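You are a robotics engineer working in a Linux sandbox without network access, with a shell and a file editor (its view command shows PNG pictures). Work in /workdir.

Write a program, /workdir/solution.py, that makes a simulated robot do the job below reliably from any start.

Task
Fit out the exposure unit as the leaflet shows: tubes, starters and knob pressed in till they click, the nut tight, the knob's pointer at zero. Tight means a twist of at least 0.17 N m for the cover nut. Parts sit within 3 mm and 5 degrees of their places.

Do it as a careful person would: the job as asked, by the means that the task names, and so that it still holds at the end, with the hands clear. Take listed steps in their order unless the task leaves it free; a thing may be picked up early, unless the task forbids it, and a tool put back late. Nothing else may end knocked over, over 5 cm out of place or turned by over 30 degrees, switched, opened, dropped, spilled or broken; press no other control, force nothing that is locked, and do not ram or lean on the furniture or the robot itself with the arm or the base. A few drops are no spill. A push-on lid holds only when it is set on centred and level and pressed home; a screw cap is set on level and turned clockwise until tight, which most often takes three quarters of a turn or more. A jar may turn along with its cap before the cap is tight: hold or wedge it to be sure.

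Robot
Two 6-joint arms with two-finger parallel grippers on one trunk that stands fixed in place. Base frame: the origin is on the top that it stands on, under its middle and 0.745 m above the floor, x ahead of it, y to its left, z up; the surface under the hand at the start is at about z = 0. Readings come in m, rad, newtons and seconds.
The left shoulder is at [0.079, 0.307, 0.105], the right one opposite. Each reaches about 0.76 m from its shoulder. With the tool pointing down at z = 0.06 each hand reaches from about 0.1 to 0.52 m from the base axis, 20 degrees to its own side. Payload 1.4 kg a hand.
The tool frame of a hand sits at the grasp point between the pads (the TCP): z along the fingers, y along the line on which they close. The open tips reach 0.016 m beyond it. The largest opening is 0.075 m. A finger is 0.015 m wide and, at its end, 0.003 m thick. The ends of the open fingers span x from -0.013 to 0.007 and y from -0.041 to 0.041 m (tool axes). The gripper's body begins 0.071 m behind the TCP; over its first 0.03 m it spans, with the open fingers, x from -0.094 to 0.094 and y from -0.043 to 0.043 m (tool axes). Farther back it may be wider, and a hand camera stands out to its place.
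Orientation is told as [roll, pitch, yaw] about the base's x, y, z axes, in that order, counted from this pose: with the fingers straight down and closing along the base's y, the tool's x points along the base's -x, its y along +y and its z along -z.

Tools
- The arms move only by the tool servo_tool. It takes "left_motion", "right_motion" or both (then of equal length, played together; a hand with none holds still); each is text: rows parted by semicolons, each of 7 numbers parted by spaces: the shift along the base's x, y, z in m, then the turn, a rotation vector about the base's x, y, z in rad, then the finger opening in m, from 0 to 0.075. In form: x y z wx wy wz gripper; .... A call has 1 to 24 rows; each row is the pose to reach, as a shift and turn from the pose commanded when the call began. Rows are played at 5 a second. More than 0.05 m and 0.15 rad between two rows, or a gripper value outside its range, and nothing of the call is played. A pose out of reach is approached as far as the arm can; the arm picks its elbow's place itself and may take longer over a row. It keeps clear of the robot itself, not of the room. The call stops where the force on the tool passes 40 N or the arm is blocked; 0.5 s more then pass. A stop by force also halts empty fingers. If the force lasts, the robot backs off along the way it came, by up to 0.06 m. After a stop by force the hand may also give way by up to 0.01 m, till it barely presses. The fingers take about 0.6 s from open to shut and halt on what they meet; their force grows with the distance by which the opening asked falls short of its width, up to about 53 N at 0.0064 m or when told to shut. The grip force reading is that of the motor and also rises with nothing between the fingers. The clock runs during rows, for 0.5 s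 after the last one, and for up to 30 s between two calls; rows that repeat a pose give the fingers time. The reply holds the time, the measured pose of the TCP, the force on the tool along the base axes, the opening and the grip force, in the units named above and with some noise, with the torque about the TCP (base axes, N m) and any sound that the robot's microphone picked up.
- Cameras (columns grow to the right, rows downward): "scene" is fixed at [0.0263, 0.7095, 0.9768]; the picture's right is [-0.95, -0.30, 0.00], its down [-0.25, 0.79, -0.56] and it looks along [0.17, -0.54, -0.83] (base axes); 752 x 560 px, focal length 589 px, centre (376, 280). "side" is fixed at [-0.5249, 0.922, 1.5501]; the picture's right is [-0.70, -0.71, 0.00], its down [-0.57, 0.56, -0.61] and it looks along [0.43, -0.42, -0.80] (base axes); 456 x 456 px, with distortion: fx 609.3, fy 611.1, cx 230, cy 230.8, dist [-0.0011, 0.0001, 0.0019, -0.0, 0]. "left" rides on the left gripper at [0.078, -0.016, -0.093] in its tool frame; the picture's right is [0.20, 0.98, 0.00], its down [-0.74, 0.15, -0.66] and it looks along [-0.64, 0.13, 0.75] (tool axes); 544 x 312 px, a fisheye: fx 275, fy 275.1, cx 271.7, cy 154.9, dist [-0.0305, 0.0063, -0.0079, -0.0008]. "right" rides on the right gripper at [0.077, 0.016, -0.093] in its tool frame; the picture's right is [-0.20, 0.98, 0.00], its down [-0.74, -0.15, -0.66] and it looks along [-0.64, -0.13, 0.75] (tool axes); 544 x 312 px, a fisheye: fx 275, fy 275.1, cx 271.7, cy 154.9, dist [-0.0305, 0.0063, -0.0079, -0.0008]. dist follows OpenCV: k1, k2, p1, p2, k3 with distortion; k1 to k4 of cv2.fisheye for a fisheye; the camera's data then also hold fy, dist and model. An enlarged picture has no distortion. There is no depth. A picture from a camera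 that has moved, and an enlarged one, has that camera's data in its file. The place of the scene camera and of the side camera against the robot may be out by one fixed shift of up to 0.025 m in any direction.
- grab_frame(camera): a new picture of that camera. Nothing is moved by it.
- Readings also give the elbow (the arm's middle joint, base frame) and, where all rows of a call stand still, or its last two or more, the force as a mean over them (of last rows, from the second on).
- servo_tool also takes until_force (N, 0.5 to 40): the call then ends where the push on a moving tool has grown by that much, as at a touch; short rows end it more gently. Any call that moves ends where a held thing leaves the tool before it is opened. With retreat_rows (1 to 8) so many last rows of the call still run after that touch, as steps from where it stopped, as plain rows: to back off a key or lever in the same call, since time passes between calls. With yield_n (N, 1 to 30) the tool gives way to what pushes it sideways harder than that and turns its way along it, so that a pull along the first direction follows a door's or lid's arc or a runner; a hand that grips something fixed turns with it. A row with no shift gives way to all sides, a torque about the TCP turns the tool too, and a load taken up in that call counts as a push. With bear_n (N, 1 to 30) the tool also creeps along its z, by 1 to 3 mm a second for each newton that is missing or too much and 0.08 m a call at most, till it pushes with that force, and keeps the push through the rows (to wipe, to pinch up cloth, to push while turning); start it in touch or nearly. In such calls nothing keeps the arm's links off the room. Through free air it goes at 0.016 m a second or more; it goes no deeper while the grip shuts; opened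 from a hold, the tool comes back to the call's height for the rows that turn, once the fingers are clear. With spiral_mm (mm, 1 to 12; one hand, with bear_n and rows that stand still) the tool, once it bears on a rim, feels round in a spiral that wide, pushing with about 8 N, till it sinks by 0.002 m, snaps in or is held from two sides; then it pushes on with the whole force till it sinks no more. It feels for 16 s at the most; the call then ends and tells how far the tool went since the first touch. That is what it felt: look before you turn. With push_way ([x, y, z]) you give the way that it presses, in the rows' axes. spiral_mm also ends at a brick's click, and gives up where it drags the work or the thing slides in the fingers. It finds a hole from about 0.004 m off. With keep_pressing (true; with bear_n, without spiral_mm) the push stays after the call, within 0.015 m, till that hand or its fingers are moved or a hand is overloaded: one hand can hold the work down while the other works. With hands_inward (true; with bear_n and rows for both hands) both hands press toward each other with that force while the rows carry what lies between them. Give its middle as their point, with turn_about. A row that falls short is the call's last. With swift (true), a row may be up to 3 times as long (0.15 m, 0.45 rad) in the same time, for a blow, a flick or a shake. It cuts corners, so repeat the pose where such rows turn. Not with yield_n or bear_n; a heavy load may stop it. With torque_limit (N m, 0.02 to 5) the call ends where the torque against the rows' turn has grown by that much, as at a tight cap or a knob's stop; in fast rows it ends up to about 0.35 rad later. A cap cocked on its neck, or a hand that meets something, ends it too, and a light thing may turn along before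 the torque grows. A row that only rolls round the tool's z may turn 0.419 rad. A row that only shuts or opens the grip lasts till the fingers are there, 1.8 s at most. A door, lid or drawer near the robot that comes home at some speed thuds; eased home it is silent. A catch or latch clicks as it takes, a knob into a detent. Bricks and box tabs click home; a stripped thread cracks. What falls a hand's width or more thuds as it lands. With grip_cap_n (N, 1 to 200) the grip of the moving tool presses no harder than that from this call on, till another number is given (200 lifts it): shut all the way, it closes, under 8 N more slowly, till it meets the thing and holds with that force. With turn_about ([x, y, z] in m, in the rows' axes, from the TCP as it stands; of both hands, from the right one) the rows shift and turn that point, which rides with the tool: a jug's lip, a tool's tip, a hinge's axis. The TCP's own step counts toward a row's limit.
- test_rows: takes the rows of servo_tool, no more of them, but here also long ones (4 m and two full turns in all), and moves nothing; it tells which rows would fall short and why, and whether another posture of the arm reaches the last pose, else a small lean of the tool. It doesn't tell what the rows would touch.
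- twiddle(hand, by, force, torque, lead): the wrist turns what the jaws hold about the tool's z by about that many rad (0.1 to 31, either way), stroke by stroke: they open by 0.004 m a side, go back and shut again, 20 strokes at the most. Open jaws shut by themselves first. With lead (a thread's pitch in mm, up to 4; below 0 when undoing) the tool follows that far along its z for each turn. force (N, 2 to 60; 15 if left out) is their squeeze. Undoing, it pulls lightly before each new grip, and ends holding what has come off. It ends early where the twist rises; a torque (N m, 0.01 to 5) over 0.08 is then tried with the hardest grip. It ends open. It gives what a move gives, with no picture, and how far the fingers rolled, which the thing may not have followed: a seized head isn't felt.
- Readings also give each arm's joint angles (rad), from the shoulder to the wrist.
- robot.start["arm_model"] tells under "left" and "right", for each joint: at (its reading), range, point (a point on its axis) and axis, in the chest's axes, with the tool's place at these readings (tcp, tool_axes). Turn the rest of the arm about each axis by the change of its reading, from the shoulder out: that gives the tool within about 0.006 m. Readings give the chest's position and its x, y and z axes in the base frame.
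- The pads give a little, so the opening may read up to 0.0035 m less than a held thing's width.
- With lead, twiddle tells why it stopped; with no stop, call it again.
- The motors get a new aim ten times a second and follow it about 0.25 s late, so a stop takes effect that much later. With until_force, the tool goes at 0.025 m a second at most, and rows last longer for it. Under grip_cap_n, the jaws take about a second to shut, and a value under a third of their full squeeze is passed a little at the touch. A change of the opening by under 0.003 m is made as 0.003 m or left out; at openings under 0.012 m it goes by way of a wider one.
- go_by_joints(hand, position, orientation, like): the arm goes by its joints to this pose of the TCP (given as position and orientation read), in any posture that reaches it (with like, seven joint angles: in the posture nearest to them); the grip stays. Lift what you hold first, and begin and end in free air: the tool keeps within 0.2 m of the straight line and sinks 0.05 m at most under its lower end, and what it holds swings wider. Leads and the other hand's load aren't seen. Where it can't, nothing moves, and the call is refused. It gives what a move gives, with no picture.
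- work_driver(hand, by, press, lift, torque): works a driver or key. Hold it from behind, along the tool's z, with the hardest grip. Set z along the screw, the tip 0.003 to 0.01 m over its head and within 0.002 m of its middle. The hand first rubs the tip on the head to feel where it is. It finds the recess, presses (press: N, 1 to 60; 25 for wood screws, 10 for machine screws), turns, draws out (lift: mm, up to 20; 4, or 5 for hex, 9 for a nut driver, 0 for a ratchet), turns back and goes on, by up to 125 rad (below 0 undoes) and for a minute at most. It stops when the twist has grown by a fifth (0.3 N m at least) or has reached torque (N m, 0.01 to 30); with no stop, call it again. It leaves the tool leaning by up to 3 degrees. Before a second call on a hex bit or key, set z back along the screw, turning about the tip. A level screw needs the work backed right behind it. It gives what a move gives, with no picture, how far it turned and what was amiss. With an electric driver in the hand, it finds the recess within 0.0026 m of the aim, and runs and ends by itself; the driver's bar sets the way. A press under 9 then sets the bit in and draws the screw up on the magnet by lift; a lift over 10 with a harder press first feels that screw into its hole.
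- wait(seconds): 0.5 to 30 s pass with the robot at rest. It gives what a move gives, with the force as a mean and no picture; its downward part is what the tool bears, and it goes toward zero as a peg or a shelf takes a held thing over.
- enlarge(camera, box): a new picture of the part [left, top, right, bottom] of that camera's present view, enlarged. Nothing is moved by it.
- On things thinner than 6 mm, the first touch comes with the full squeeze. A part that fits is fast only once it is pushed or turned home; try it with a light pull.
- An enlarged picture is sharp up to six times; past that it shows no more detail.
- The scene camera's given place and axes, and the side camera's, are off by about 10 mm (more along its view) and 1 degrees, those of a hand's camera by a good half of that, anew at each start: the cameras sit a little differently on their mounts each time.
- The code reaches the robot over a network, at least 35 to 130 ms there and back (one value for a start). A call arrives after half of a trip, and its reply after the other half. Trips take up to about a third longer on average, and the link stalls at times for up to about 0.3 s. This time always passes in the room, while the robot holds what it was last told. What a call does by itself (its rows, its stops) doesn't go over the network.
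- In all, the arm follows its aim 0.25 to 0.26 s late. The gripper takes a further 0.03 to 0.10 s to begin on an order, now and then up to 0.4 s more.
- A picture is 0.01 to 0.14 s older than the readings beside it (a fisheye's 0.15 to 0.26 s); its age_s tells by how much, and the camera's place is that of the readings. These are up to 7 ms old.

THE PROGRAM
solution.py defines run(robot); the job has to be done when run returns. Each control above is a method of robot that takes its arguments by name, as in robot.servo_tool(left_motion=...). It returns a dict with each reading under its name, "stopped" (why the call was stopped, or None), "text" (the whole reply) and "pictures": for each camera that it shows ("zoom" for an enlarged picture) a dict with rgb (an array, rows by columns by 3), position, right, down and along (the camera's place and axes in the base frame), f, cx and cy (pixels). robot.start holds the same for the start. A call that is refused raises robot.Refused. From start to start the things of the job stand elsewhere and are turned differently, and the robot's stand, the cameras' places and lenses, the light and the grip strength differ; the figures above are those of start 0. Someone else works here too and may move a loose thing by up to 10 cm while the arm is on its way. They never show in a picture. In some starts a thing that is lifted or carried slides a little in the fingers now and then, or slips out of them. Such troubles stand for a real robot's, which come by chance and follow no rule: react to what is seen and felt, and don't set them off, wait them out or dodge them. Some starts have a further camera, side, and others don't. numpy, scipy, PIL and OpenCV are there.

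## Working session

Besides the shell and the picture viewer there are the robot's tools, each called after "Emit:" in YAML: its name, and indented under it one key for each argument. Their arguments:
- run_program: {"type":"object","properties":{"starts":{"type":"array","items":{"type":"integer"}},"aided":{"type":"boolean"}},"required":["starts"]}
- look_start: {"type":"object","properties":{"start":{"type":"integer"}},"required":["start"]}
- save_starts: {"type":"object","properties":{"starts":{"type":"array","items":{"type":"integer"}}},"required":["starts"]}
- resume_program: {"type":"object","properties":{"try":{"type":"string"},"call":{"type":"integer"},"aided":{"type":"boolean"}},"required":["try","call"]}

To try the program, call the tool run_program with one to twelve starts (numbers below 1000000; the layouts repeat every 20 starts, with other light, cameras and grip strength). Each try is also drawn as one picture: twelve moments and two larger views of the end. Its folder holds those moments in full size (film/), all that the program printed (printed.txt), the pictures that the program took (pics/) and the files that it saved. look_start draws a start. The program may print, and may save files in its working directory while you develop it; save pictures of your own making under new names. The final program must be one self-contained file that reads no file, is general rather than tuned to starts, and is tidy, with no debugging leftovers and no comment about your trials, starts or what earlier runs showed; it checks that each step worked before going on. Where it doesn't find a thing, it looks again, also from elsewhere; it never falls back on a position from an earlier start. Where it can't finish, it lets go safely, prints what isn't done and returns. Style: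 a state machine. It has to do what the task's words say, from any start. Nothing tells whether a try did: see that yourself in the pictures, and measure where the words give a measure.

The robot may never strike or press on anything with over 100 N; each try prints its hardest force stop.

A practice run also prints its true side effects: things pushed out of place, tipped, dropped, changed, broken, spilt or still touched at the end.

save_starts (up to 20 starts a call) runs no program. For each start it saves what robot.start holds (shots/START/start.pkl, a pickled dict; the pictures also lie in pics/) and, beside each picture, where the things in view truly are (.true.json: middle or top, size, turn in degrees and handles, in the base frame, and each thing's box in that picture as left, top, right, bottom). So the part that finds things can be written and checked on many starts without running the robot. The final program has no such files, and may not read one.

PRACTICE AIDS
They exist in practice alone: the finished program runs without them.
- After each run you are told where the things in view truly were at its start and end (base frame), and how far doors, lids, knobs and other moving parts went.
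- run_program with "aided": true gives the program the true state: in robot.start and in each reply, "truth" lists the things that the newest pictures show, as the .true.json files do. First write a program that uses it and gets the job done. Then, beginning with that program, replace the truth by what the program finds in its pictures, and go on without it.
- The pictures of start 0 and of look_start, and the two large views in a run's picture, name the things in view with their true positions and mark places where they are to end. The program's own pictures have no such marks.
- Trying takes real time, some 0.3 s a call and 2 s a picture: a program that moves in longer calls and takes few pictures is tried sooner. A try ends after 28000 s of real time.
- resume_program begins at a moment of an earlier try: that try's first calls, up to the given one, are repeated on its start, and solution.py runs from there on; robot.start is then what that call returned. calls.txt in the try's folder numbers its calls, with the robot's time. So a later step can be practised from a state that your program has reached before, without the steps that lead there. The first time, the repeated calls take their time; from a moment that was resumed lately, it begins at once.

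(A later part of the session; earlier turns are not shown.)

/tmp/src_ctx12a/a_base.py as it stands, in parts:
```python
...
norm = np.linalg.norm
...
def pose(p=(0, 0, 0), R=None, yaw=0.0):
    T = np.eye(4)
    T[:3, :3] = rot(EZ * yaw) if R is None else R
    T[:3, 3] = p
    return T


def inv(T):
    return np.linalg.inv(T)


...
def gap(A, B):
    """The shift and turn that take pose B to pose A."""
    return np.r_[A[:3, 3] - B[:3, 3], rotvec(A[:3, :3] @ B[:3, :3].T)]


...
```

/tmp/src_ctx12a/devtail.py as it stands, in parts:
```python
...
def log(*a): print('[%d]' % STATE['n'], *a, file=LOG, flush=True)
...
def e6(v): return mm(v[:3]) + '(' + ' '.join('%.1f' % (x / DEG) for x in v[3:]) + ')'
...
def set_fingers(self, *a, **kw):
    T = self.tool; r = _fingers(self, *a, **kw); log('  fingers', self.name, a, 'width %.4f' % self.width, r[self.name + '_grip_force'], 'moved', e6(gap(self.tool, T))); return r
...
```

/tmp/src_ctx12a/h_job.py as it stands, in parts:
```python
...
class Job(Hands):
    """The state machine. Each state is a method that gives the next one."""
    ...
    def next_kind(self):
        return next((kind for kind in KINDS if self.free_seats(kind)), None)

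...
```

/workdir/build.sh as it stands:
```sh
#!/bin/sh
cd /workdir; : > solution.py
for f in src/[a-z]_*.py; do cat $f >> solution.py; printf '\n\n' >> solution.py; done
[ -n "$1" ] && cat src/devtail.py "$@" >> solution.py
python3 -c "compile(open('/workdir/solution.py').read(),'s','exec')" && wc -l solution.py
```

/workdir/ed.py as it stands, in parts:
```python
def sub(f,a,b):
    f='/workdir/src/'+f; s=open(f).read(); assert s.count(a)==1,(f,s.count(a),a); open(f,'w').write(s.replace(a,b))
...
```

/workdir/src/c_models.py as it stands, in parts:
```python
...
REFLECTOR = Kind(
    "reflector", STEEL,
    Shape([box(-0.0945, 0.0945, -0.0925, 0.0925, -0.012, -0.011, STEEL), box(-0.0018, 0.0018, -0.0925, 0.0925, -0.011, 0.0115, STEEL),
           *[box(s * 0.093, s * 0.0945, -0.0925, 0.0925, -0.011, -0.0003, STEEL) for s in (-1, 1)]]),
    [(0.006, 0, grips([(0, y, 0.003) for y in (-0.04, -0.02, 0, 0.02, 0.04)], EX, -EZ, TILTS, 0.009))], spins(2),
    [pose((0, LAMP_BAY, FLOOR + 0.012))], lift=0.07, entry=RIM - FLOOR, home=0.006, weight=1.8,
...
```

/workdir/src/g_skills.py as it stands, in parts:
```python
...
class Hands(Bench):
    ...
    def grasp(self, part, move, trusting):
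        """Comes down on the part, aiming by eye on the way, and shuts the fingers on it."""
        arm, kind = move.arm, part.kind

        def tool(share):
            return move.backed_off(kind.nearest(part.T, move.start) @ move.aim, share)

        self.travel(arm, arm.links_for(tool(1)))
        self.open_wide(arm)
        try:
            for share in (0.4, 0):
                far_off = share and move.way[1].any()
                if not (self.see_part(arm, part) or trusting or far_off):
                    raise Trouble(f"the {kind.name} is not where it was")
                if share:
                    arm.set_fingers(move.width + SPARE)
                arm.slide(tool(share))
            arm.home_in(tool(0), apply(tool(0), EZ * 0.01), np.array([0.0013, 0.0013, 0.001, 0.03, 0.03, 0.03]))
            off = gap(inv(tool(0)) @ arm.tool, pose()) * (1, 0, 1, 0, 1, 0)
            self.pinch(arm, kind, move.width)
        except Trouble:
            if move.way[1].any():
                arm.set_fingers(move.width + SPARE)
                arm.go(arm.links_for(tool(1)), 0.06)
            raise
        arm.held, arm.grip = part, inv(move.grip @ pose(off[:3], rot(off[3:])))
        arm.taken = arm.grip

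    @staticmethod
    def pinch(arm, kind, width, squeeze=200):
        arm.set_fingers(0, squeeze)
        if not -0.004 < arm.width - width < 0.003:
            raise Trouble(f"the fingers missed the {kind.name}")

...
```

```bash
cd /workdir; cat src/devtail.py; cat expE.py; cat /tmp/m1_st.txt; python3 tr.py 8 11 2>&1 | cut -c1-400
```

```text
# ======================= dev only
import pickle, time, traceback
from PIL import Image
np.set_printoptions(precision=4, suppress=True, linewidth=200)
LOG = open('log.txt', 'w'); STATE = dict(n=0, k=0, truth=None, t=0)
def log(*a): print('[%d]' % STATE['n'], *a, file=LOG, flush=True)
def mm(v): return '(' + ' '.join('%.1f' % (x * 1000) for x in np.ravel(v)) + ')'
def e6(v): return mm(v[:3]) + '(' + ' '.join('%.1f' % (x / DEG) for x in v[3:]) + ')'
NAMES = {'reflector': REFLECTOR, 'ultraviolet tube': TUBE, 'lamp starter': STARTER, 'timer cover': COVER, 'cover nut': NUT, 'timer knob': KNOB, 'framed pane': PANE}
class Spy:
    def __init__(s, robot): s.robot = robot; s.start = robot.start; s.Refused = robot.Refused
    def __getattr__(s, name):
        def f(**kw):
            STATE['n'] += 1
            try: r = getattr(s.robot, name)(**kw)
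            except s.robot.Refused as e: log('REFUSED', name, e); raise
            if r.get('truth'): STATE['truth'] = r['truth']
            STATE['t'] = r.get('t', STATE['t'])
            extra = [l for l in r['text'].split('\n') if l.strip() and not l.startswith(('t:', 'left_', 'right_', 'chest', 'left joints', 'right joints', 'stops so far'))]
            if name not in ('enlarge', 'grab_frame') and (extra or r.get('stopped')): log('  TEXT', name, {k: v for k, v in kw.items() if 'motion' not in k}, r.get('stopped'), extra)
            return r
        return f
def overlay(view, bodies, others=()):
    im = view.rgb.copy()
    for sh, T, col in bodies:
        o = Outline(view, sh, T, others, 4)
        for u, v in view.project(apply(T, o.P)): cv2.circle(im, (int(round(u)), int(round(v))), 0, col, -1)
    return im
_locate = locate
def locate(view, shape, T, cov, others=(), **kw):
    t0 = time.process_time(); fit = _locate(view, shape, T, cov, others, **kw)
    name = 'unit' if shape is UNIT else next((k.name.replace(' ', '') for k in KINDS if k.shape is shape), 'hand')
    STATE['k'] += 1; tag = 'f%04d_%03d_%s' % (STATE['n'], STATE['k'], name)
    log('  fit', tag, 'sup %.2f n %d' % (fit.support, fit.points), 'moved', e6(gap(fit.T, T)), 'pri', mm(np.sqrt(np.diag(cov))[:3]), 'post', mm(np.sqrt(np.diag(fit.cov))[:3]))
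    Image.fromarray(overlay(view, [(shape, fit.T, (255, 0, 255))], others)).save(tag + '.jpg', quality=88)
    return fit
_marks = put_right
def put_right(view, kind, T, others):
    T2 = _marks(view, kind, T, others)
    if not np.allclose(T, T2): log('  MARKS', kind.name, e6(gap(T2, T)))
    return T2
_home = Arm.home_in
def home_in(self, T, point, tol, **kw):
    n0 = STATE['n']; e0 = lever(point - T[:3, 3]) @ gap(T, self.tool); w = _home(self, T, point, tol, **kw)
    log('  home', self.name, e6(e0), '->', e6(lever(point - T[:3, 3]) @ gap(T, self.tool)), 'in', STATE['n'] - n0); return w
Arm.home_in = home_in
_slide = Arm.slide
def slide(self, T, *a, **kw):
    d = gap(T, self.tool)
    try: return _slide(self, T, *a, **kw)
    finally: log('  slide', self.name, e6(d), 'left', e6(gap(T, self.tool)), 'F', self.force)
Arm.slide = slide
_fingers = Arm.set_fingers
def set_fingers(self, *a, **kw):
    T = self.tool; r = _fingers(self, *a, **kw); log('  fingers', self.name, a, 'width %.4f' % self.width, r[self.name + '_grip_force'], 'moved', e6(gap(self.tool, T))); return r
Arm.set_fingers = set_fingers
TRACE = []
_call = Arm.call
def call(self, control, **kw):
    e = dict(n=STATE['n'] + 1, name=self.name, control=control, kw=kw, aim0=self.aim.copy(), brace0=self.brace.copy(), q0=self.q.copy(), load=self.load.copy(), held=self.held and self.held.kind.name)
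    r = _call(self, control, **kw); e.update(q=self.q.copy(), force=self.force, stopped=r['stopped'], text=r['text']); TRACE.append(e); return r
Arm.call = call
def true_parts(things, U):
    out = []
    for t in things:
        k = NAMES.get(t['name'])
        if not k: continue
        c = np.array(t['centre']) - U; y = np.radians(t['yaw'])
        if k is TUBE: R = rot(EZ * y) @ LYING
        elif k in (STARTER, NUT) and t['tilt'] > 45: R = rot(EZ * (y - np.pi / 2)) @ LYING
        else: R = rot(EZ * (y + np.pi / 2))
        out.append(Part(k, pose(c, R), spread((0.003, 0.003, 0.0007), (1, 1, 4)), None))
    return out
def nearest_truth(part, T, U):
    c = [t for t in STATE['truth'] or [] if NAMES.get(t['name']) is part.kind]
    if not c: return 'no truth'
    t = min(c, key=lambda t: norm(np.array(t['centre']) - U - T[:3, 3]))
    return 'truth-est %s yaw %s tilt %s' % (mm(np.array(t['centre']) - U - T[:3, 3]), t['yaw'], t['tilt'])

def traced(cls, name, after=None):
    f = getattr(cls, name)
    def g(self, *a, **kw):
        r = f(self, *a, **kw)
        after(self, r, *a, **kw); return r
    setattr(cls, name, g)
def truth_all(): return STATE['truth'] or []
def tru(self, part, T=None):
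    if 'U' not in STATE: return ''
    u = [t for t in truth_all() if t['name'] == 'exposure unit']
    if u: STATE['U'] = np.array(u[0]['centre']) * (1, 1, 0) + (0, 0, 0.009)
    return nearest_truth(part, part.T if T is None else T, STATE['U']) + (' uyaw %s' % u[0]['yaw'] if u and u[0]['yaw'] != -90 else '')
def held_off(a):
    j = STATE['job']
    if not (a.held and j.move and j.move.seat is not None): return ''
    return e6(j.offset(a, raised(j.move.end, -a.held.kind.drop)))
traced(Arm, 'grope', lambda a, r, *_: log('  GROPE', held_off(a), 'F', a.force))
traced(Arm, 'push', lambda a, r, f: log('  PUSH', f, held_off(a), 'F', a.force))
traced(Hands, 'check_hold', lambda j, r, a, *_: log('  HOLD', held_off(a), 'grip', e6(gap(inv(j.move.grip @ a.grip), pose())), tru(j, a.held, a.tool @ a.grip)))
traced(Bench, 'note', lambda j, r, a, v, k, fit: r and log(' NOTE', k.name, mm(j.parts[-1].T[:3, 3]), 'up %.2f' % j.parts[-1].T[2, 2], 'sup %.2f shown %.2f' % (fit.support, fit.shown), tru(j, j.parts[-1])))
traced(Bench, 'scan', lambda j, r, *a, **k: r and log('  LEADS', [(k.name, mm(p)) for k, p in r]))
traced(Bench, 'look_at', lambda j, r, t, *a, **k: log(' LOOK', mm(t), r and r.name))
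traced(Hands, 'run_down', lambda j, r, a, t: log('  STROKE', r, len(t), [x for x in TWISTS[-4:]]))
traced(Hands, 'pull_tight', lambda j, r, a, t: log('  PULL', r, TWISTS[-12:]))
traced(Bench, 'see_pointer', lambda j, r, a, k: log('  POINTER %.1f' % (r / DEG), tru(j, k)))
traced(Hands, 'holds_fast', lambda j, r, a: log('  FAST', r, a.force))
traced(Bench, 'sits', lambda j, r, a, p, s: log('  SITS', r, p.kind.name, tru(j, p)))
TWISTS = []
traced(Arm, 'follow', lambda a, r, *_, **k: TWISTS.append(a.twist))
def state_log(name):
    f = getattr(Job, name)
    def g(self):
        STATE['job'] = self; m = self.move
        log('STATE', name, 't %.0f cpu %.0f' % (STATE['t'], time.process_time()), *([self.part.kind.name, m.arm.name, 'cost %.1f' % m.cost, mm(m.start[:3, 3]), '->', mm(m.end[:3, 3]), 'grip', mm(m.grip[:3, 3]), 'z', (m.end @ m.grip)[:3, 2]] if name == 'fetch' else []))
        if name in ('choose', 'tighten', 'seat', 'check', 'dial', 'finish'): save_ck(self, name)
        try: r = f(self)
        except Exception as e:
            log('TROUBLE', repr(e))
            if not isinstance(e, (Trouble, self.robot.Refused)): log(traceback.format_exc())
            raise
        finally:
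            if name == 'check': log(' RESULT', self.part.kind.name, tru(self, self.part))
        return r
    setattr(Job, name, g)
for _n in ('set_up', 'survey', 'choose', 'fetch', 'shift', 'seat', 'press', 'tighten', 'dial', 'release', 'check', 'inspect', 'recover', 'take_bearings', 'finish'): state_log(_n)
SHARED = {('kind', i): k for i, k in enumerate(KINDS)}
SHARED.update({('seat', i, j): x for i, k in enumerate(KINDS) for j, x in enumerate(k.seats)})
IDS = {id(v): k for k, v in SHARED.items()}
def save_ck(job, name):
    class P(pickle.Pickler):
        def persistent_id(s, o):
            if isinstance(o, Spy): return ('robot',)
            if isinstance(o, type) and o.__name__ in ('Arm', 'Part', 'Move', 'View', 'Linkage', 'Job'): return ('cls', o.__name__)
            return IDS.get(id(o))
    for a in job.arms: a.lens.rgb = a.lens.channels = a.lens.open = None
    with open('ck_%04d_%s.pkl' % (STATE['n'], name), 'wb') as f: P(f).dump((job, name, {k: STATE[k] for k in ('n', 'k', 'U', 't') if k in STATE}))
def load_ck(path, robot):
    class U(pickle.Unpickler):
        def persistent_load(s, k): return robot if k == ('robot',) else globals()[k[1]] if k[0] == 'cls' else SHARED[k]
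    return U(open(path, 'rb')).load()
RESUME = None
def run(robot):
    import resource, glob
    spy = Spy(robot)
    if RESUME:
        t = robot.start['t']; job = None
        for path in RESUME:
            j, name, st = load_ck(path, spy)
            if job is None or abs(st['t'] - t) < abs(STATE['t'] - t): job, first = j, name; STATE.update(st)
        log('RESUMED', first, STATE['t'], t); job.run(getattr(job, first))
    else:
        th = robot.start.get('truth')
        if th: STATE['U'] = np.array([t for t in th if t['name'] == 'exposure unit'][0]['centre']) * (1, 1, 0) + (0, 0, 0.009)
        job = Job(spy); job.run(job.set_up)
    pickle.dump(TRACE, open('trace.pkl', 'wb'))
    print('calls', STATE['n'], 't %.0f cpu %.0f mem %d' % (STATE['t'], time.process_time(), resource.getrusage(0).ru_maxrss / 1000))
RESUME = ['/workdir/runs/011_start3/ck_0672_finish.pkl']
def finish(self):
    part = [p for p in self.parts if p.kind is KNOB][0]; seat = KNOB.seats[0]
    arm, tools = self.turning_arc(part, seat)
    mid = tools[len(tools) // 2]
    log('ARC', arm.name, len(tools), 'z', mid[:3, 2])
    self.travel(arm, arm.links_for(raised(mid, 0.03)))
    def tr(tag):
        v = arm.photo(apply(seat, KNOB.shape.points * 1.6)); pickle.dump((v.rgb, v.T, v.f, v.c, v.cover[0][1], arm.width), open('knob_%d.pkl' % STATE['n'], 'wb'))
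        log('KNOB', tag, [(t['centre'], t['yaw'], t['tilt']) for t in truth_all() if t['name'] in ('timer knob', 'exposure unit')])
    self.see_unit(arm, arm.photo()); tr('before')
    arm.set_fingers(0.042); arm.slide(mid); tr('low')
    arm.set_fingers(0, 14)
    at = arm.links
    for a in (3, 6, 9, 12, 9, 6, 3):
        T = seat @ pose(yaw=a * DEG) @ inv(seat) @ mid
        arm.follow(arm.links_for(T[None]), free=False)
        log('  turn', a, 'yaw %.1f' % (gap(arm.tool, mid)[5] / DEG), 'twist %.2f' % arm.twist, 'F', arm.force); tr(a)
    arm.relax(); arm.set_fingers(0.042); arm.go(lifted(arm, arm.links, 0.045), 0.06); tr('after')
Job.finish = finish
0 starter at base [ 183. -321.   20.] yaw 0 up 0 cost 43.3
0 starter at base [ 141. -388.   20.] yaw 0 up 0 cost 18.1
1 starter at base [ 195. -367.   20.] yaw 0 up 0 cost 15.3
 8 | ref R21/3/14 | tub L12/2/8 L10/2/8 L15/2/8 L10/3/8 | sta R6/1/24R14/2/23R13/2/4 R14/2/8 R12/2/7 R14/3/24R13/2/7 | tim R12/3/8 | nut L14/2/14 | kno R12/2/15 | pan L21/3/14
11 | ref R6/1/23R6/2/8L14/3/21 | tub L10/3/8 L10/3/8 L10/3/8 L10/3/8 | sta R11/2/14L11/3/7 R7/1/24L13/2/4 L13/2/8 R11/3/24L13/2/7 | tim L12/3/8 | nut L12/2/14 | kno L17/2/15 | pan L20/3/7
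```

```bash
cd /workdir; cat > expI.py <<'EOF'
_choose = Job.choose
def choose(self):
    if self.next_kind() is not REFLECTOR: return self.finish
    U = STATE.get('U')
    if U is not None and abs(U[1] - 0.15) > 0.01 and len(REFLECTOR.slants) > 2: REFLECTOR.slants = REFLECTOR.slants[5:]
    r = _choose(self)
    log('AIM', e6(gap(self.move.aim @ inv(self.move.grip), pose())))
    return r
Job.choose = choose
EOF
./build.sh expI.py
```

```text
2270 solution.py
```

Emit:
run_program:
  starts: [4,8,0,7]
  aided: true

```text
start 4: the program ran to its end; ended at 354 s after 119 calls; force stops 0; side effects: none; picture: runs/021_start4/film.png
truly, at the start (base frame, m): reflector middle [0.538, -0.217, 0.021], turned -93.0 degrees; timer cover middle [0.195, 0.077, 0.022], turned 178.0 degrees; framed pane middle [0.462, 0.486, 0.018], turned -90.0 degrees; cover nut middle [0.213, -0.055, 0.017], turned 100.0 degrees; timer knob middle [0.186, -0.244, 0.018], turned -122.0 degrees; ultraviolet tube middle [0.216, 0.475, 0.028], turned -90.0 degrees; lamp starter middle [0.287, -0.071, 0.02], turned -155.0 degrees; ultraviolet tube middle [0.252, 0.475, 0.028], turned -90.0 degrees; lamp starter middle [0.316, -0.118, 0.02], turned -179.0 degrees; ultraviolet tube middle [0.288, 0.475, 0.028], turned -90.0 degrees; lamp starter middle [0.291, -0.198, 0.02], turned -44.0 degrees; ultraviolet tube middle [0.324, 0.475, 0.028], turned -90.0 degrees; lamp starter middle [0.344, -0.288, 0.02], turned -38.0 degrees; tube rest middle [0.27, 0.475, 0.018], turned -90.0 degrees; exposure unit middle [0.38, 0.15, 0.042], turned -90.0 degrees; exposure unit job board middle [0.47, 0.15, 0.005], turned -90.0 degrees
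truly, at the end (base frame, m): reflector middle [0.379, 0.189, 0.027], turned 90.0 degrees; timer cover middle [0.195, 0.077, 0.022], turned 178.0 degrees; framed pane middle [0.462, 0.486, 0.018], turned -90.0 degrees; cover nut middle [0.213, -0.055, 0.017], turned 100.0 degrees; timer knob middle [0.186, -0.244, 0.018], turned -122.0 degrees; ultraviolet tube middle [0.216, 0.475, 0.028], turned -90.0 degrees; lamp starter middle [0.287, -0.071, 0.02], turned -155.0 degrees; ultraviolet tube middle [0.252, 0.475, 0.028], turned -90.0 degrees; lamp starter middle [0.316, -0.118, 0.02], turned -179.0 degrees; ultraviolet tube middle [0.288, 0.475, 0.028], turned -90.0 degrees; lamp starter middle [0.291, -0.198, 0.02], turned -44.0 degrees; ultraviolet tube middle [0.324, 0.475, 0.028], turned -90.0 degrees; lamp starter middle [0.344, -0.288, 0.02], turned -38.0 degrees; tube rest middle [0.27, 0.475, 0.018], turned -90.0 degrees; exposure unit middle [0.38, 0.15, 0.042], turned -90.0 degrees; exposure unit job board middle [0.47, 0.15, 0.005], turned -90.0 degrees
Not fitted: tube (4), starter (4), timer cover (1), nut (1), knob (1), pane (1)
calls 119 t 354 cpu 106 mem 329

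start 8: the program ran to its end; ended at 263 s after 91 calls; force stops 0; side effects: none; picture: runs/021_start8/film.png
truly, at the start (base frame, m): reflector middle [0.467, -0.283, 0.021], turned -108.0 degrees; timer cover middle [0.44, -0.067, 0.022], turned -90.0 degrees; framed pane middle [0.544, 0.534, 0.018], turned -121.0 degrees; cover nut middle [0.188, -0.075, 0.017], turned 163.0 degrees; timer knob middle [0.235, -0.225, 0.018], turned -160.0 degrees; ultraviolet tube middle [0.216, 0.475, 0.028], turned -90.0 degrees; lamp starter middle [0.289, -0.071, 0.02], turned 163.0 degrees; ultraviolet tube middle [0.252, 0.475, 0.028], turned -90.0 degrees; lamp starter middle [0.295, -0.179, 0.027], turned -90.0 degrees; ultraviolet tube middle [0.288, 0.475, 0.028], turned -90.0 degrees; lamp starter middle [0.295, -0.233, 0.027], turned -90.0 degrees; ultraviolet tube middle [0.324, 0.475, 0.028], turned -90.0 degrees; lamp starter middle [0.253, -0.292, 0.02], turned -46.0 degrees; tube rest middle [0.27, 0.475, 0.018], turned -90.0 degrees; exposure unit middle [0.38, 0.15, 0.042], turned -90.0 degrees; exposure unit job board middle [0.47, 0.15, 0.005], turned -90.0 degrees
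truly, at the end (base frame, m): reflector middle [0.379, 0.192, 0.027], turned -90.0 degrees; timer cover middle [0.44, -0.067, 0.022], turned -90.0 degrees; framed pane middle [0.544, 0.534, 0.018], turned -121.0 degrees; cover nut middle [0.188, -0.075, 0.017], turned 163.0 degrees; timer knob middle [0.235, -0.225, 0.018], turned -160.0 degrees; ultraviolet tube middle [0.216, 0.475, 0.028], turned -90.0 degrees; lamp starter middle [0.289, -0.071, 0.02], turned 163.0 degrees; ultraviolet tube middle [0.252, 0.475, 0.028], turned -90.0 degrees; lamp starter middle [0.295, -0.179, 0.027], turned -90.0 degrees; ultraviolet tube middle [0.288, 0.475, 0.028], turned -90.0 degrees; lamp starter middle [0.295, -0.233, 0.027], turned -90.0 degrees; ultraviolet tube middle [0.324, 0.475, 0.028], turned -90.0 degrees; lamp starter middle [0.253, -0.292, 0.02], turned -46.0 degrees; tube rest middle [0.27, 0.475, 0.018], turned -90.0 degrees; exposure unit middle [0.38, 0.15, 0.042], turned -90.0 degrees; exposure unit job board middle [0.47, 0.15, 0.005], turned -90.0 degrees
Not fitted: tube (4), starter (4), timer cover (1), nut (1), knob (1), pane (1)
calls 91 t 263 cpu 86 mem 187

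start 0: the program ran to its end; ended at 643 s after 242 calls; force stops 0; side effects: none; picture: runs/021_start0/film.png
truly, at the start (base frame, m): reflector middle [0.472, -0.3, 0.021], turned -106.0 degrees; timer cover middle [0.39, -0.117, 0.022], turned -90.0 degrees; framed pane middle [0.506, 0.464, 0.018], turned -87.0 degrees; cover nut middle [0.177, -0.223, 0.017], turned 39.0 degrees; timer knob middle [0.198, -0.288, 0.018], turned -22.0 degrees; ultraviolet tube middle [0.166, 0.425, 0.028], turned -90.0 degrees; lamp starter middle [0.289, -0.208, 0.02], turned -168.0 degrees; ultraviolet tube middle [0.202, 0.425, 0.028], turned -90.0 degrees; lamp starter middle [0.245, -0.229, 0.027], turned -90.0 degrees; ultraviolet tube middle [0.238, 0.425, 0.028], turned -90.0 degrees; lamp starter middle [0.248, -0.268, 0.02], turned -114.0 degrees; ultraviolet tube middle [0.274, 0.425, 0.028], turned -90.0 degrees; lamp starter middle [0.233, -0.361, 0.02], turned 162.0 degrees; tube rest middle [0.22, 0.425, 0.018], turned -90.0 degrees; exposure unit job board middle [0.42, 0.1, 0.005], turned -90.0 degrees; exposure unit middle [0.33, 0.1, 0.042], turned -90.0 degrees
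truly, at the end (base frame, m): reflector middle [0.477, -0.3, 0.021], turned -104.0 degrees; timer cover middle [0.39, -0.117, 0.022], turned -90.0 degrees; framed pane middle [0.506, 0.464, 0.018], turned -87.0 degrees; cover nut middle [0.177, -0.223, 0.017], turned 39.0 degrees; timer knob middle [0.198, -0.288, 0.018], turned -22.0 degrees; ultraviolet tube middle [0.166, 0.425, 0.028], turned -90.0 degrees; lamp starter middle [0.289, -0.208, 0.02], turned -168.0 degrees; ultraviolet tube middle [0.202, 0.425, 0.028], turned -90.0 degrees; lamp starter middle [0.245, -0.229, 0.027], turned -90.0 degrees; ultraviolet tube middle [0.238, 0.425, 0.028], turned -90.0 degrees; lamp starter middle [0.248, -0.268, 0.02], turned -114.0 degrees; ultraviolet tube middle [0.274, 0.425, 0.028], turned -90.0 degrees; lamp starter middle [0.233, -0.361, 0.02], turned 162.0 degrees; tube rest middle [0.22, 0.425, 0.018], turned -90.0 degrees; exposure unit middle [0.33, 0.1, 0.042], turned -90.0 degrees
Setback: the fingers missed the reflector.
Setback: the fingers missed the reflector.
Setback: the fingers missed the reflector.
Setback: the fingers missed the reflector.
Setback: the fingers missed the reflector.
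Setback: the fingers missed the reflector.
Setback: the fingers missed the reflector.
Setback: the fingers missed the reflector.
Setback: the fingers missed the reflector.
Setback: the fingers missed the reflector.
Not fitted: reflector (1), tube (4), starter (4), timer cover (1), nut (1), knob (1), pane (1)
calls 242 t 642 cpu 164 mem 328

start 7: the program ran to its end; ended at 593 s after 227 calls; force stops 0; side effects: none; picture: runs/021_start7/film.png
truly, at the start (base frame, m): reflector middle [0.485, -0.359, 0.021], turned 150.0 degrees; timer cover middle [0.44, -0.167, 0.022], turned -90.0 degrees; framed pane middle [0.497, 0.429, 0.018], turned -163.0 degrees; cover nut middle [0.175, -0.063, 0.01], turned -33.0 degrees; timer knob middle [0.235, -0.325, 0.018], turned -160.0 degrees; ultraviolet tube middle [0.216, 0.375, 0.028], turned -90.0 degrees; lamp starter middle [0.263, -0.215, 0.02], turned 134.0 degrees; ultraviolet tube middle [0.252, 0.375, 0.028], turned -90.0 degrees; lamp starter middle [0.313, -0.279, 0.02], turned 67.0 degrees; ultraviolet tube middle [0.288, 0.375, 0.028], turned -90.0 degrees; lamp starter middle [0.295, -0.333, 0.027], turned -90.0 degrees; ultraviolet tube middle [0.324, 0.375, 0.028], turned -90.0 degrees; lamp starter middle [0.284, -0.379, 0.02], turned 108.0 degrees; tube rest middle [0.27, 0.375, 0.018], turned -90.0 degrees; exposure unit middle [0.38, 0.05, 0.042], turned -90.0 degrees; exposure unit job board middle [0.47, 0.05, 0.005], turned -90.0 degrees
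truly, at the end (base frame, m): reflector middle [0.509, -0.38, 0.021], turned 141.0 degrees; timer cover middle [0.44, -0.167, 0.022], turned -90.0 degrees; framed pane middle [0.497, 0.429, 0.018], turned -163.0 degrees; cover nut middle [0.175, -0.063, 0.01], turned -33.0 degrees; timer knob middle [0.235, -0.325, 0.018], turned -160.0 degrees; ultraviolet tube middle [0.216, 0.375, 0.028], turned -90.0 degrees; lamp starter middle [0.263, -0.215, 0.02], turned 134.0 degrees; ultraviolet tube middle [0.252, 0.375, 0.028], turned -90.0 degrees; lamp starter middle [0.313, -0.279, 0.02], turned 67.0 degrees; ultraviolet tube middle [0.288, 0.375, 0.028], turned -90.0 degrees; lamp starter middle [0.295, -0.333, 0.027], turned -90.0 degrees; ultraviolet tube middle [0.324, 0.375, 0.028], turned -90.0 degrees; lamp starter middle [0.284, -0.379, 0.02], turned 108.0 degrees; tube rest middle [0.27, 0.375, 0.018], turned -90.0 degrees; exposure unit middle [0.38, 0.05, 0.042], turned -90.0 degrees
Setback: the fingers missed the reflector.
Setback: the fingers missed the reflector.
Setback: the fingers missed the reflector.
Setback: the fingers missed the reflector.
Setback: the fingers missed the reflector.
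Setback: the fingers missed the reflector.
Setback: the fingers missed the reflector.
Setback: the fingers missed the reflector.
Setback: the fingers missed the reflector.
Setback: the fingers missed the reflector.
Not fitted: reflector (1), tube (4), starter (4), timer cover (1), nut (1), knob (1), pane (1)
calls 227 t 593 cpu 156 mem 324
```

```bash
cd /workdir; for s in 4 8 0 7; do echo == $s; grep  "STATE fetch\|TROUBLE\|AIM\|fingers.*(0, 200\|HOLD\|home\|SITS" runs/021_start$s/log.txt | head -16|cut -c1-220; done; cat /tmp/m1_st.txt
```

```text
== 4
[61] AIM (-0.0 0.0 -0.0)(0.0 0.0 0.0)
[61] STATE fetch t 202 cpu 81 reflector right cost 20.1 (156.8 -368.0 12.0) -> (72.3 -354.4 12.0) grip (0.0 -16.3 8.9) z [ 0.2815 -0.4489 -0.848 ]
[70]   home right (0.9 0.2 3.3)(-0.0 -0.4 -0.1) -> (-0.2 -0.4 -1.0)(-0.2 -0.3 -0.3) in 1
[71]   fingers right (0, 200) width 0.0055 53.6 moved (-0.4 0.3 0.1)(-0.0 -0.0 0.1)
[73]   HOLD  grip (-0.2 -1.0 1.9)(-0.4 -0.3 0.2) truth-est (1.2 1.8 -0.2) yaw -92.0 tilt 0
[84] AIM (0.0 0.0 -0.0)(0.0 -0.0 0.0)
[84] STATE fetch t 264 cpu 91 reflector left cost 12.8 (72.2 -353.5 12.0) -> (0.0 41.0 18.0) grip (0.0 44.5 8.4) z [ 0.     -0.6428 -0.766 ]
[97]   home left (0.5 1.0 -2.0)(0.0 -0.2 0.1) -> (-0.6 0.1 -3.0)(-0.0 -0.3 -0.3) in 4
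[98]   fingers left (0, 200) width 0.0055 53.9 moved (-0.1 -0.1 0.1)(-0.1 0.1 -0.2)
[100]   HOLD (77.0 -396.3 46.6)(-0.8 0.0 32.4) grip (0.0 -0.1 3.7)(0.1 0.3 0.1) truth-est (0.0 -1.7 1.4) yaw 122.0 tilt 1
[105]   HOLD (-0.9 1.6 68.1)(0.2 0.2 -0.1) grip (0.0 -0.5 3.4)(0.2 -0.0 0.1) truth-est (-0.1 -0.6 -0.1) yaw 90.0 tilt 0
[107]   HOLD (2.9 -1.2 59.3)(-0.4 -3.8 0.2) grip (0.0 -0.3 3.4)(0.4 -0.0 0.1) truth-est (0.1 -0.8 -0.3) yaw 90.0 tilt 4
[115]   SITS True reflector truth-est (-1.0 -2.0 0.0) yaw 90.0 tilt 0
== 8
[61] AIM (-0.0 0.0 0.0)(0.0 -0.0 -0.0)
[61] STATE fetch t 187 cpu 72 reflector right cost 6.2 (88.4 -432.9 12.0) -> (0.0 41.0 18.0) grip (0.0 -43.7 8.9) z [ 0.      0.5299 -0.848 ]
[69]   home right (0.9 0.5 -1.0)(-0.1 -0.0 0.2) -> (-0.6 0.7 -0.3)(-0.0 0.3 0.2) in 1
[70]   fingers right (0, 200) width 0.0055 55.7 moved (0.0 0.2 -0.1)(0.1 -0.0 -0.1)
[72]   HOLD (88.5 -475.5 39.9)(-0.3 0.1 -18.0) grip (0.1 0.1 0.8)(0.3 -0.3 -0.2) truth-est (-0.5 1.5 -0.9) yaw -108.0 tilt 0
[78]   HOLD (4.3 3.0 76.4)(0.8 -1.4 -0.4) grip (0.1 -0.6 1.0)(0.5 -0.2 0.1) truth-est (-1.3 -1.0 0.6) yaw -90.0 tilt 2
[80]   HOLD (-8.2 1.9 57.7)(0.4 4.7 0.3) grip (-0.2 0.1 0.7)(0.5 -0.3 0.4) truth-est (0.2 0.1 -0.7) yaw -89.0 tilt 4
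[88]   SITS True reflector truth-est (-1.0 1.0 0.0) yaw -90.0 tilt 0
== 0
[61] AIM (0.0 0.0 2.4)(-0.0 -24.0 0.0)
[61] STATE fetch t 200 cpu 80 reflector right cost 18.7 (142.8 -399.4 12.0) -> (0.0 41.0 18.0) grip (0.0 -22.8 9.4) z [ 0.      0.4067 -0.9135]
[69]   home right (1.4 0.6 0.8)(0.3 -0.3 0.3) -> (-0.4 1.0 0.5)(0.1 -0.0 0.2) in 1
[70]   fingers right (0, 200) width 0.0123 52.7 moved (0.5 0.0 0.2)(0.5 -0.0 -0.7)
[70] TROUBLE Trouble('the fingers missed the reflector')
[80] AIM (-0.0 0.0 2.4)(0.0 24.0 0.0)
[80] STATE fetch t 248 cpu 91 reflector right cost 18.7 (141.2 -399.5 12.0) -> (0.0 41.0 18.0) grip (0.0 22.8 9.4) z [ 0.      0.4067 -0.9135]
[90]   home right (0.5 1.6 -0.6)(0.4 -0.1 0.3) -> (-1.5 1.1 0.4)(-0.2 0.3 0.4) in 4
[91]   fingers right (0, 200) width 0.0125 52.9 moved (0.2 -0.2 0.2)(0.2 0.0 -0.5)
[91] TROUBLE Trouble('the fingers missed the reflector')
[101] AIM (-0.0 0.0 2.4)(0.0 24.0 0.0)
[101] STATE fetch t 299 cpu 102 reflector right cost 19.0 (142.5 -400.7 12.0) -> (0.0 41.0 18.0) grip (0.0 22.8 9.4) z [ 0.      0.4067 -0.9135]
[108]   home right (-0.1 0.4 -0.4)(0.1 0.0 0.2) -> (-0.1 0.4 -0.4)(0.1 0.0 0.2) in 0
[109]   fingers right (0, 200) width 0.0120 53.0 moved (0.4 -0.0 0.2)(0.2 0.0 -0.6)
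[109] TROUBLE Trouble('the fingers missed the reflector')
[119] AIM (-0.0 0.0 2.4)(-0.0 -24.0 0.0)
== 7
[58] AIM (0.0 0.0 2.4)(-0.0 -24.0 -0.0)
[58] STATE fetch t 190 cpu 78 reflector right cost 18.3 (102.5 -412.6 12.0) -> (0.0 41.0 18.0) grip (0.0 -36.3 8.9) z [ 0.      0.5299 -0.848 ]
[65]   home right (0.6 -0.8 -0.3)(-0.0 0.1 -0.1) -> (0.6 -0.8 -0.3)(-0.0 0.1 -0.1) in 0
[66]   fingers right (0, 200) width 0.0096 56.0 moved (0.9 -3.9 7.3)(-0.2 -1.1 -0.4)
[66] TROUBLE Trouble('the fingers missed the reflector')
[76] AIM (0.0 -0.0 2.4)(0.0 -24.0 0.0)
[76] STATE fetch t 239 cpu 89 reflector right cost 18.4 (105.2 -414.1 12.0) -> (0.0 41.0 18.0) grip (0.0 36.3 8.9) z [ 0.      0.5299 -0.848 ]
[84]   home right (-0.8 -2.5 -0.9)(-0.4 0.1 -0.3) -> (-0.4 -0.6 0.5)(0.3 0.2 0.0) in 2
[85]   fingers right (0, 200) width 0.0120 56.2 moved (1.3 -0.7 2.9)(-0.2 -0.4 0.0)
[85] TROUBLE Trouble('the fingers missed the reflector')
[94] AIM (0.0 -0.0 2.4)(0.0 -24.0 -0.0)
[94] STATE fetch t 281 cpu 100 reflector right cost 18.9 (108.7 -418.0 12.0) -> (0.0 41.0 18.0) grip (0.0 22.8 9.4) z [ 0.      0.4067 -0.9135]
[101]   home right (-1.2 1.1 -0.6)(-0.2 0.1 -0.0) -> (0.5 0.1 0.4)(-0.4 -0.2 -0.0) in 1
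[102]   fingers right (0, 200) width 0.0120 55.6 moved (1.8 -2.5 1.8)(-0.3 -0.3 -0.2)
[102] TROUBLE Trouble('the fingers missed the reflector')
[112] AIM (0.0 -0.0 2.4)(0.0 24.0 -0.0)
0 starter at base [ 183. -321.   20.] yaw 0 up 0 cost 43.3
0 starter at base [ 141. -388.   20.] yaw 0 up 0 cost 18.1
1 starter at base [ 195. -367.   20.] yaw 0 up 0 cost 15.3
6 starter at base [ 271. -348.   11.] yaw 0 up 0 cost 15.3
9 starter at base [ 182. -335.   20.] yaw 0 up 0 cost 15.9
12 starter at base [ 160. -284.   26.] yaw 0 up 1 cost 19.2
12 starter at base [ 185. -200.   20.] yaw 0 up 0 cost 15.9
18 starter at base [ 110. -144.   11.] yaw 0 up 0 cost 20.9
starter 0 of 100
```

```bash
cd /workdir; cat > e_tmp.py <<'EOF'
from ed import *
sub('g_skills.py','''            self.pinch(arm, kind, move.width)
        except''','''            self.pinch(arm, kind, move.width, askew=0.02 * norm((move.aim @ inv(move.grip))[2, :2]))
        except''')
sub('g_skills.py','''    def pinch(arm, kind, width, squeeze=200):
        arm.set_fingers(0, squeeze)
        if not -0.004 < arm.width - width < 0.003:''','''    def pinch(arm, kind, width, squeeze=200, askew=0.0):
        """Shuts the fingers on something of this width, which may seem wider by `askew`."""
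        arm.set_fingers(0, squeeze)
        if not -0.004 < arm.width - width < 0.003 + askew:''')
EOF
python3 e_tmp.py; ./build.sh expI.py
```

```text
2271 solution.py
```

Emit:
run_program:
  starts: [0,7]
  aided: true

```text
start 0: the program ran to its end; ended at 270 s after 90 calls; force stops 0; side effects: none; picture: runs/022_start0/film.png
truly, at the start (base frame, m): reflector middle [0.472, -0.3, 0.021], turned -106.0 degrees; timer cover middle [0.39, -0.117, 0.022], turned -90.0 degrees; framed pane middle [0.506, 0.464, 0.018], turned -87.0 degrees; cover nut middle [0.177, -0.223, 0.017], turned 39.0 degrees; timer knob middle [0.198, -0.288, 0.018], turned -22.0 degrees; ultraviolet tube middle [0.166, 0.425, 0.028], turned -90.0 degrees; lamp starter middle [0.289, -0.208, 0.02], turned -168.0 degrees; ultraviolet tube middle [0.202, 0.425, 0.028], turned -90.0 degrees; lamp starter middle [0.245, -0.229, 0.027], turned -90.0 degrees; ultraviolet tube middle [0.238, 0.425, 0.028], turned -90.0 degrees; lamp starter middle [0.248, -0.268, 0.02], turned -114.0 degrees; ultraviolet tube middle [0.274, 0.425, 0.028], turned -90.0 degrees; lamp starter middle [0.233, -0.361, 0.02], turned 162.0 degrees; tube rest middle [0.22, 0.425, 0.018], turned -90.0 degrees; exposure unit job board middle [0.42, 0.1, 0.005], turned -90.0 degrees; exposure unit middle [0.33, 0.1, 0.042], turned -90.0 degrees
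truly, at the end (base frame, m): reflector middle [0.329, 0.142, 0.027], turned -90.0 degrees; timer cover middle [0.39, -0.117, 0.022], turned -90.0 degrees; framed pane middle [0.506, 0.464, 0.018], turned -87.0 degrees; cover nut middle [0.177, -0.223, 0.017], turned 39.0 degrees; timer knob middle [0.198, -0.288, 0.018], turned -22.0 degrees; ultraviolet tube middle [0.166, 0.425, 0.028], turned -90.0 degrees; lamp starter middle [0.289, -0.208, 0.02], turned -168.0 degrees; ultraviolet tube middle [0.202, 0.425, 0.028], turned -90.0 degrees; lamp starter middle [0.245, -0.229, 0.027], turned -90.0 degrees; ultraviolet tube middle [0.238, 0.425, 0.028], turned -90.0 degrees; lamp starter middle [0.248, -0.268, 0.02], turned -114.0 degrees; ultraviolet tube middle [0.274, 0.425, 0.028], turned -90.0 degrees; lamp starter middle [0.233, -0.361, 0.02], turned 162.0 degrees; tube rest middle [0.22, 0.425, 0.018], turned -90.0 degrees; exposure unit middle [0.33, 0.1, 0.042], turned -90.0 degrees; exposure unit job board middle [0.42, 0.1, 0.005], turned -90.0 degrees
Not fitted: tube (4), starter (4), timer cover (1), nut (1), knob (1), pane (1)
calls 90 t 270 cpu 84 mem 327

start 7: the program ran to its end; ended at 255 s after 86 calls; force stops 0; side effects: none; picture: runs/022_start7/film.png
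truly, at the start (base frame, m): reflector middle [0.485, -0.359, 0.021], turned 150.0 degrees; timer cover middle [0.44, -0.167, 0.022], turned -90.0 degrees; framed pane middle [0.497, 0.429, 0.018], turned -163.0 degrees; cover nut middle [0.175, -0.063, 0.01], turned -33.0 degrees; timer knob middle [0.235, -0.325, 0.018], turned -160.0 degrees; ultraviolet tube middle [0.216, 0.375, 0.028], turned -90.0 degrees; lamp starter middle [0.263, -0.215, 0.02], turned 134.0 degrees; ultraviolet tube middle [0.252, 0.375, 0.028], turned -90.0 degrees; lamp starter middle [0.313, -0.279, 0.02], turned 67.0 degrees; ultraviolet tube middle [0.288, 0.375, 0.028], turned -90.0 degrees; lamp starter middle [0.295, -0.333, 0.027], turned -90.0 degrees; ultraviolet tube middle [0.324, 0.375, 0.028], turned -90.0 degrees; lamp starter middle [0.284, -0.379, 0.02], turned 108.0 degrees; tube rest middle [0.27, 0.375, 0.018], turned -90.0 degrees; exposure unit middle [0.38, 0.05, 0.042], turned -90.0 degrees; exposure unit job board middle [0.47, 0.05, 0.005], turned -90.0 degrees
truly, at the end (base frame, m): reflector middle [0.381, 0.091, 0.027], turned -90.0 degrees; timer cover middle [0.44, -0.167, 0.022], turned -90.0 degrees; framed pane middle [0.497, 0.429, 0.018], turned -163.0 degrees; cover nut middle [0.175, -0.063, 0.01], turned -33.0 degrees; timer knob middle [0.235, -0.325, 0.018], turned -160.0 degrees; ultraviolet tube middle [0.216, 0.375, 0.028], turned -90.0 degrees; lamp starter middle [0.263, -0.215, 0.02], turned 134.0 degrees; ultraviolet tube middle [0.252, 0.375, 0.028], turned -90.0 degrees; lamp starter middle [0.313, -0.279, 0.02], turned 67.0 degrees; ultraviolet tube middle [0.288, 0.375, 0.028], turned -90.0 degrees; lamp starter middle [0.295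, -0.333, 0.027], turned -90.0 degrees; ultraviolet tube middle [0.324, 0.375, 0.028], turned -90.0 degrees; lamp starter middle [0.284, -0.379, 0.02], turned 108.0 degrees; tube rest middle [0.27, 0.375, 0.018], turned -90.0 degrees; exposure unit middle [0.38, 0.05, 0.042], turned -90.0 degrees
Not fitted: tube (4), starter (4), timer cover (1), nut (1), knob (1), pane (1)
calls 86 t 255 cpu 78 mem 327
```

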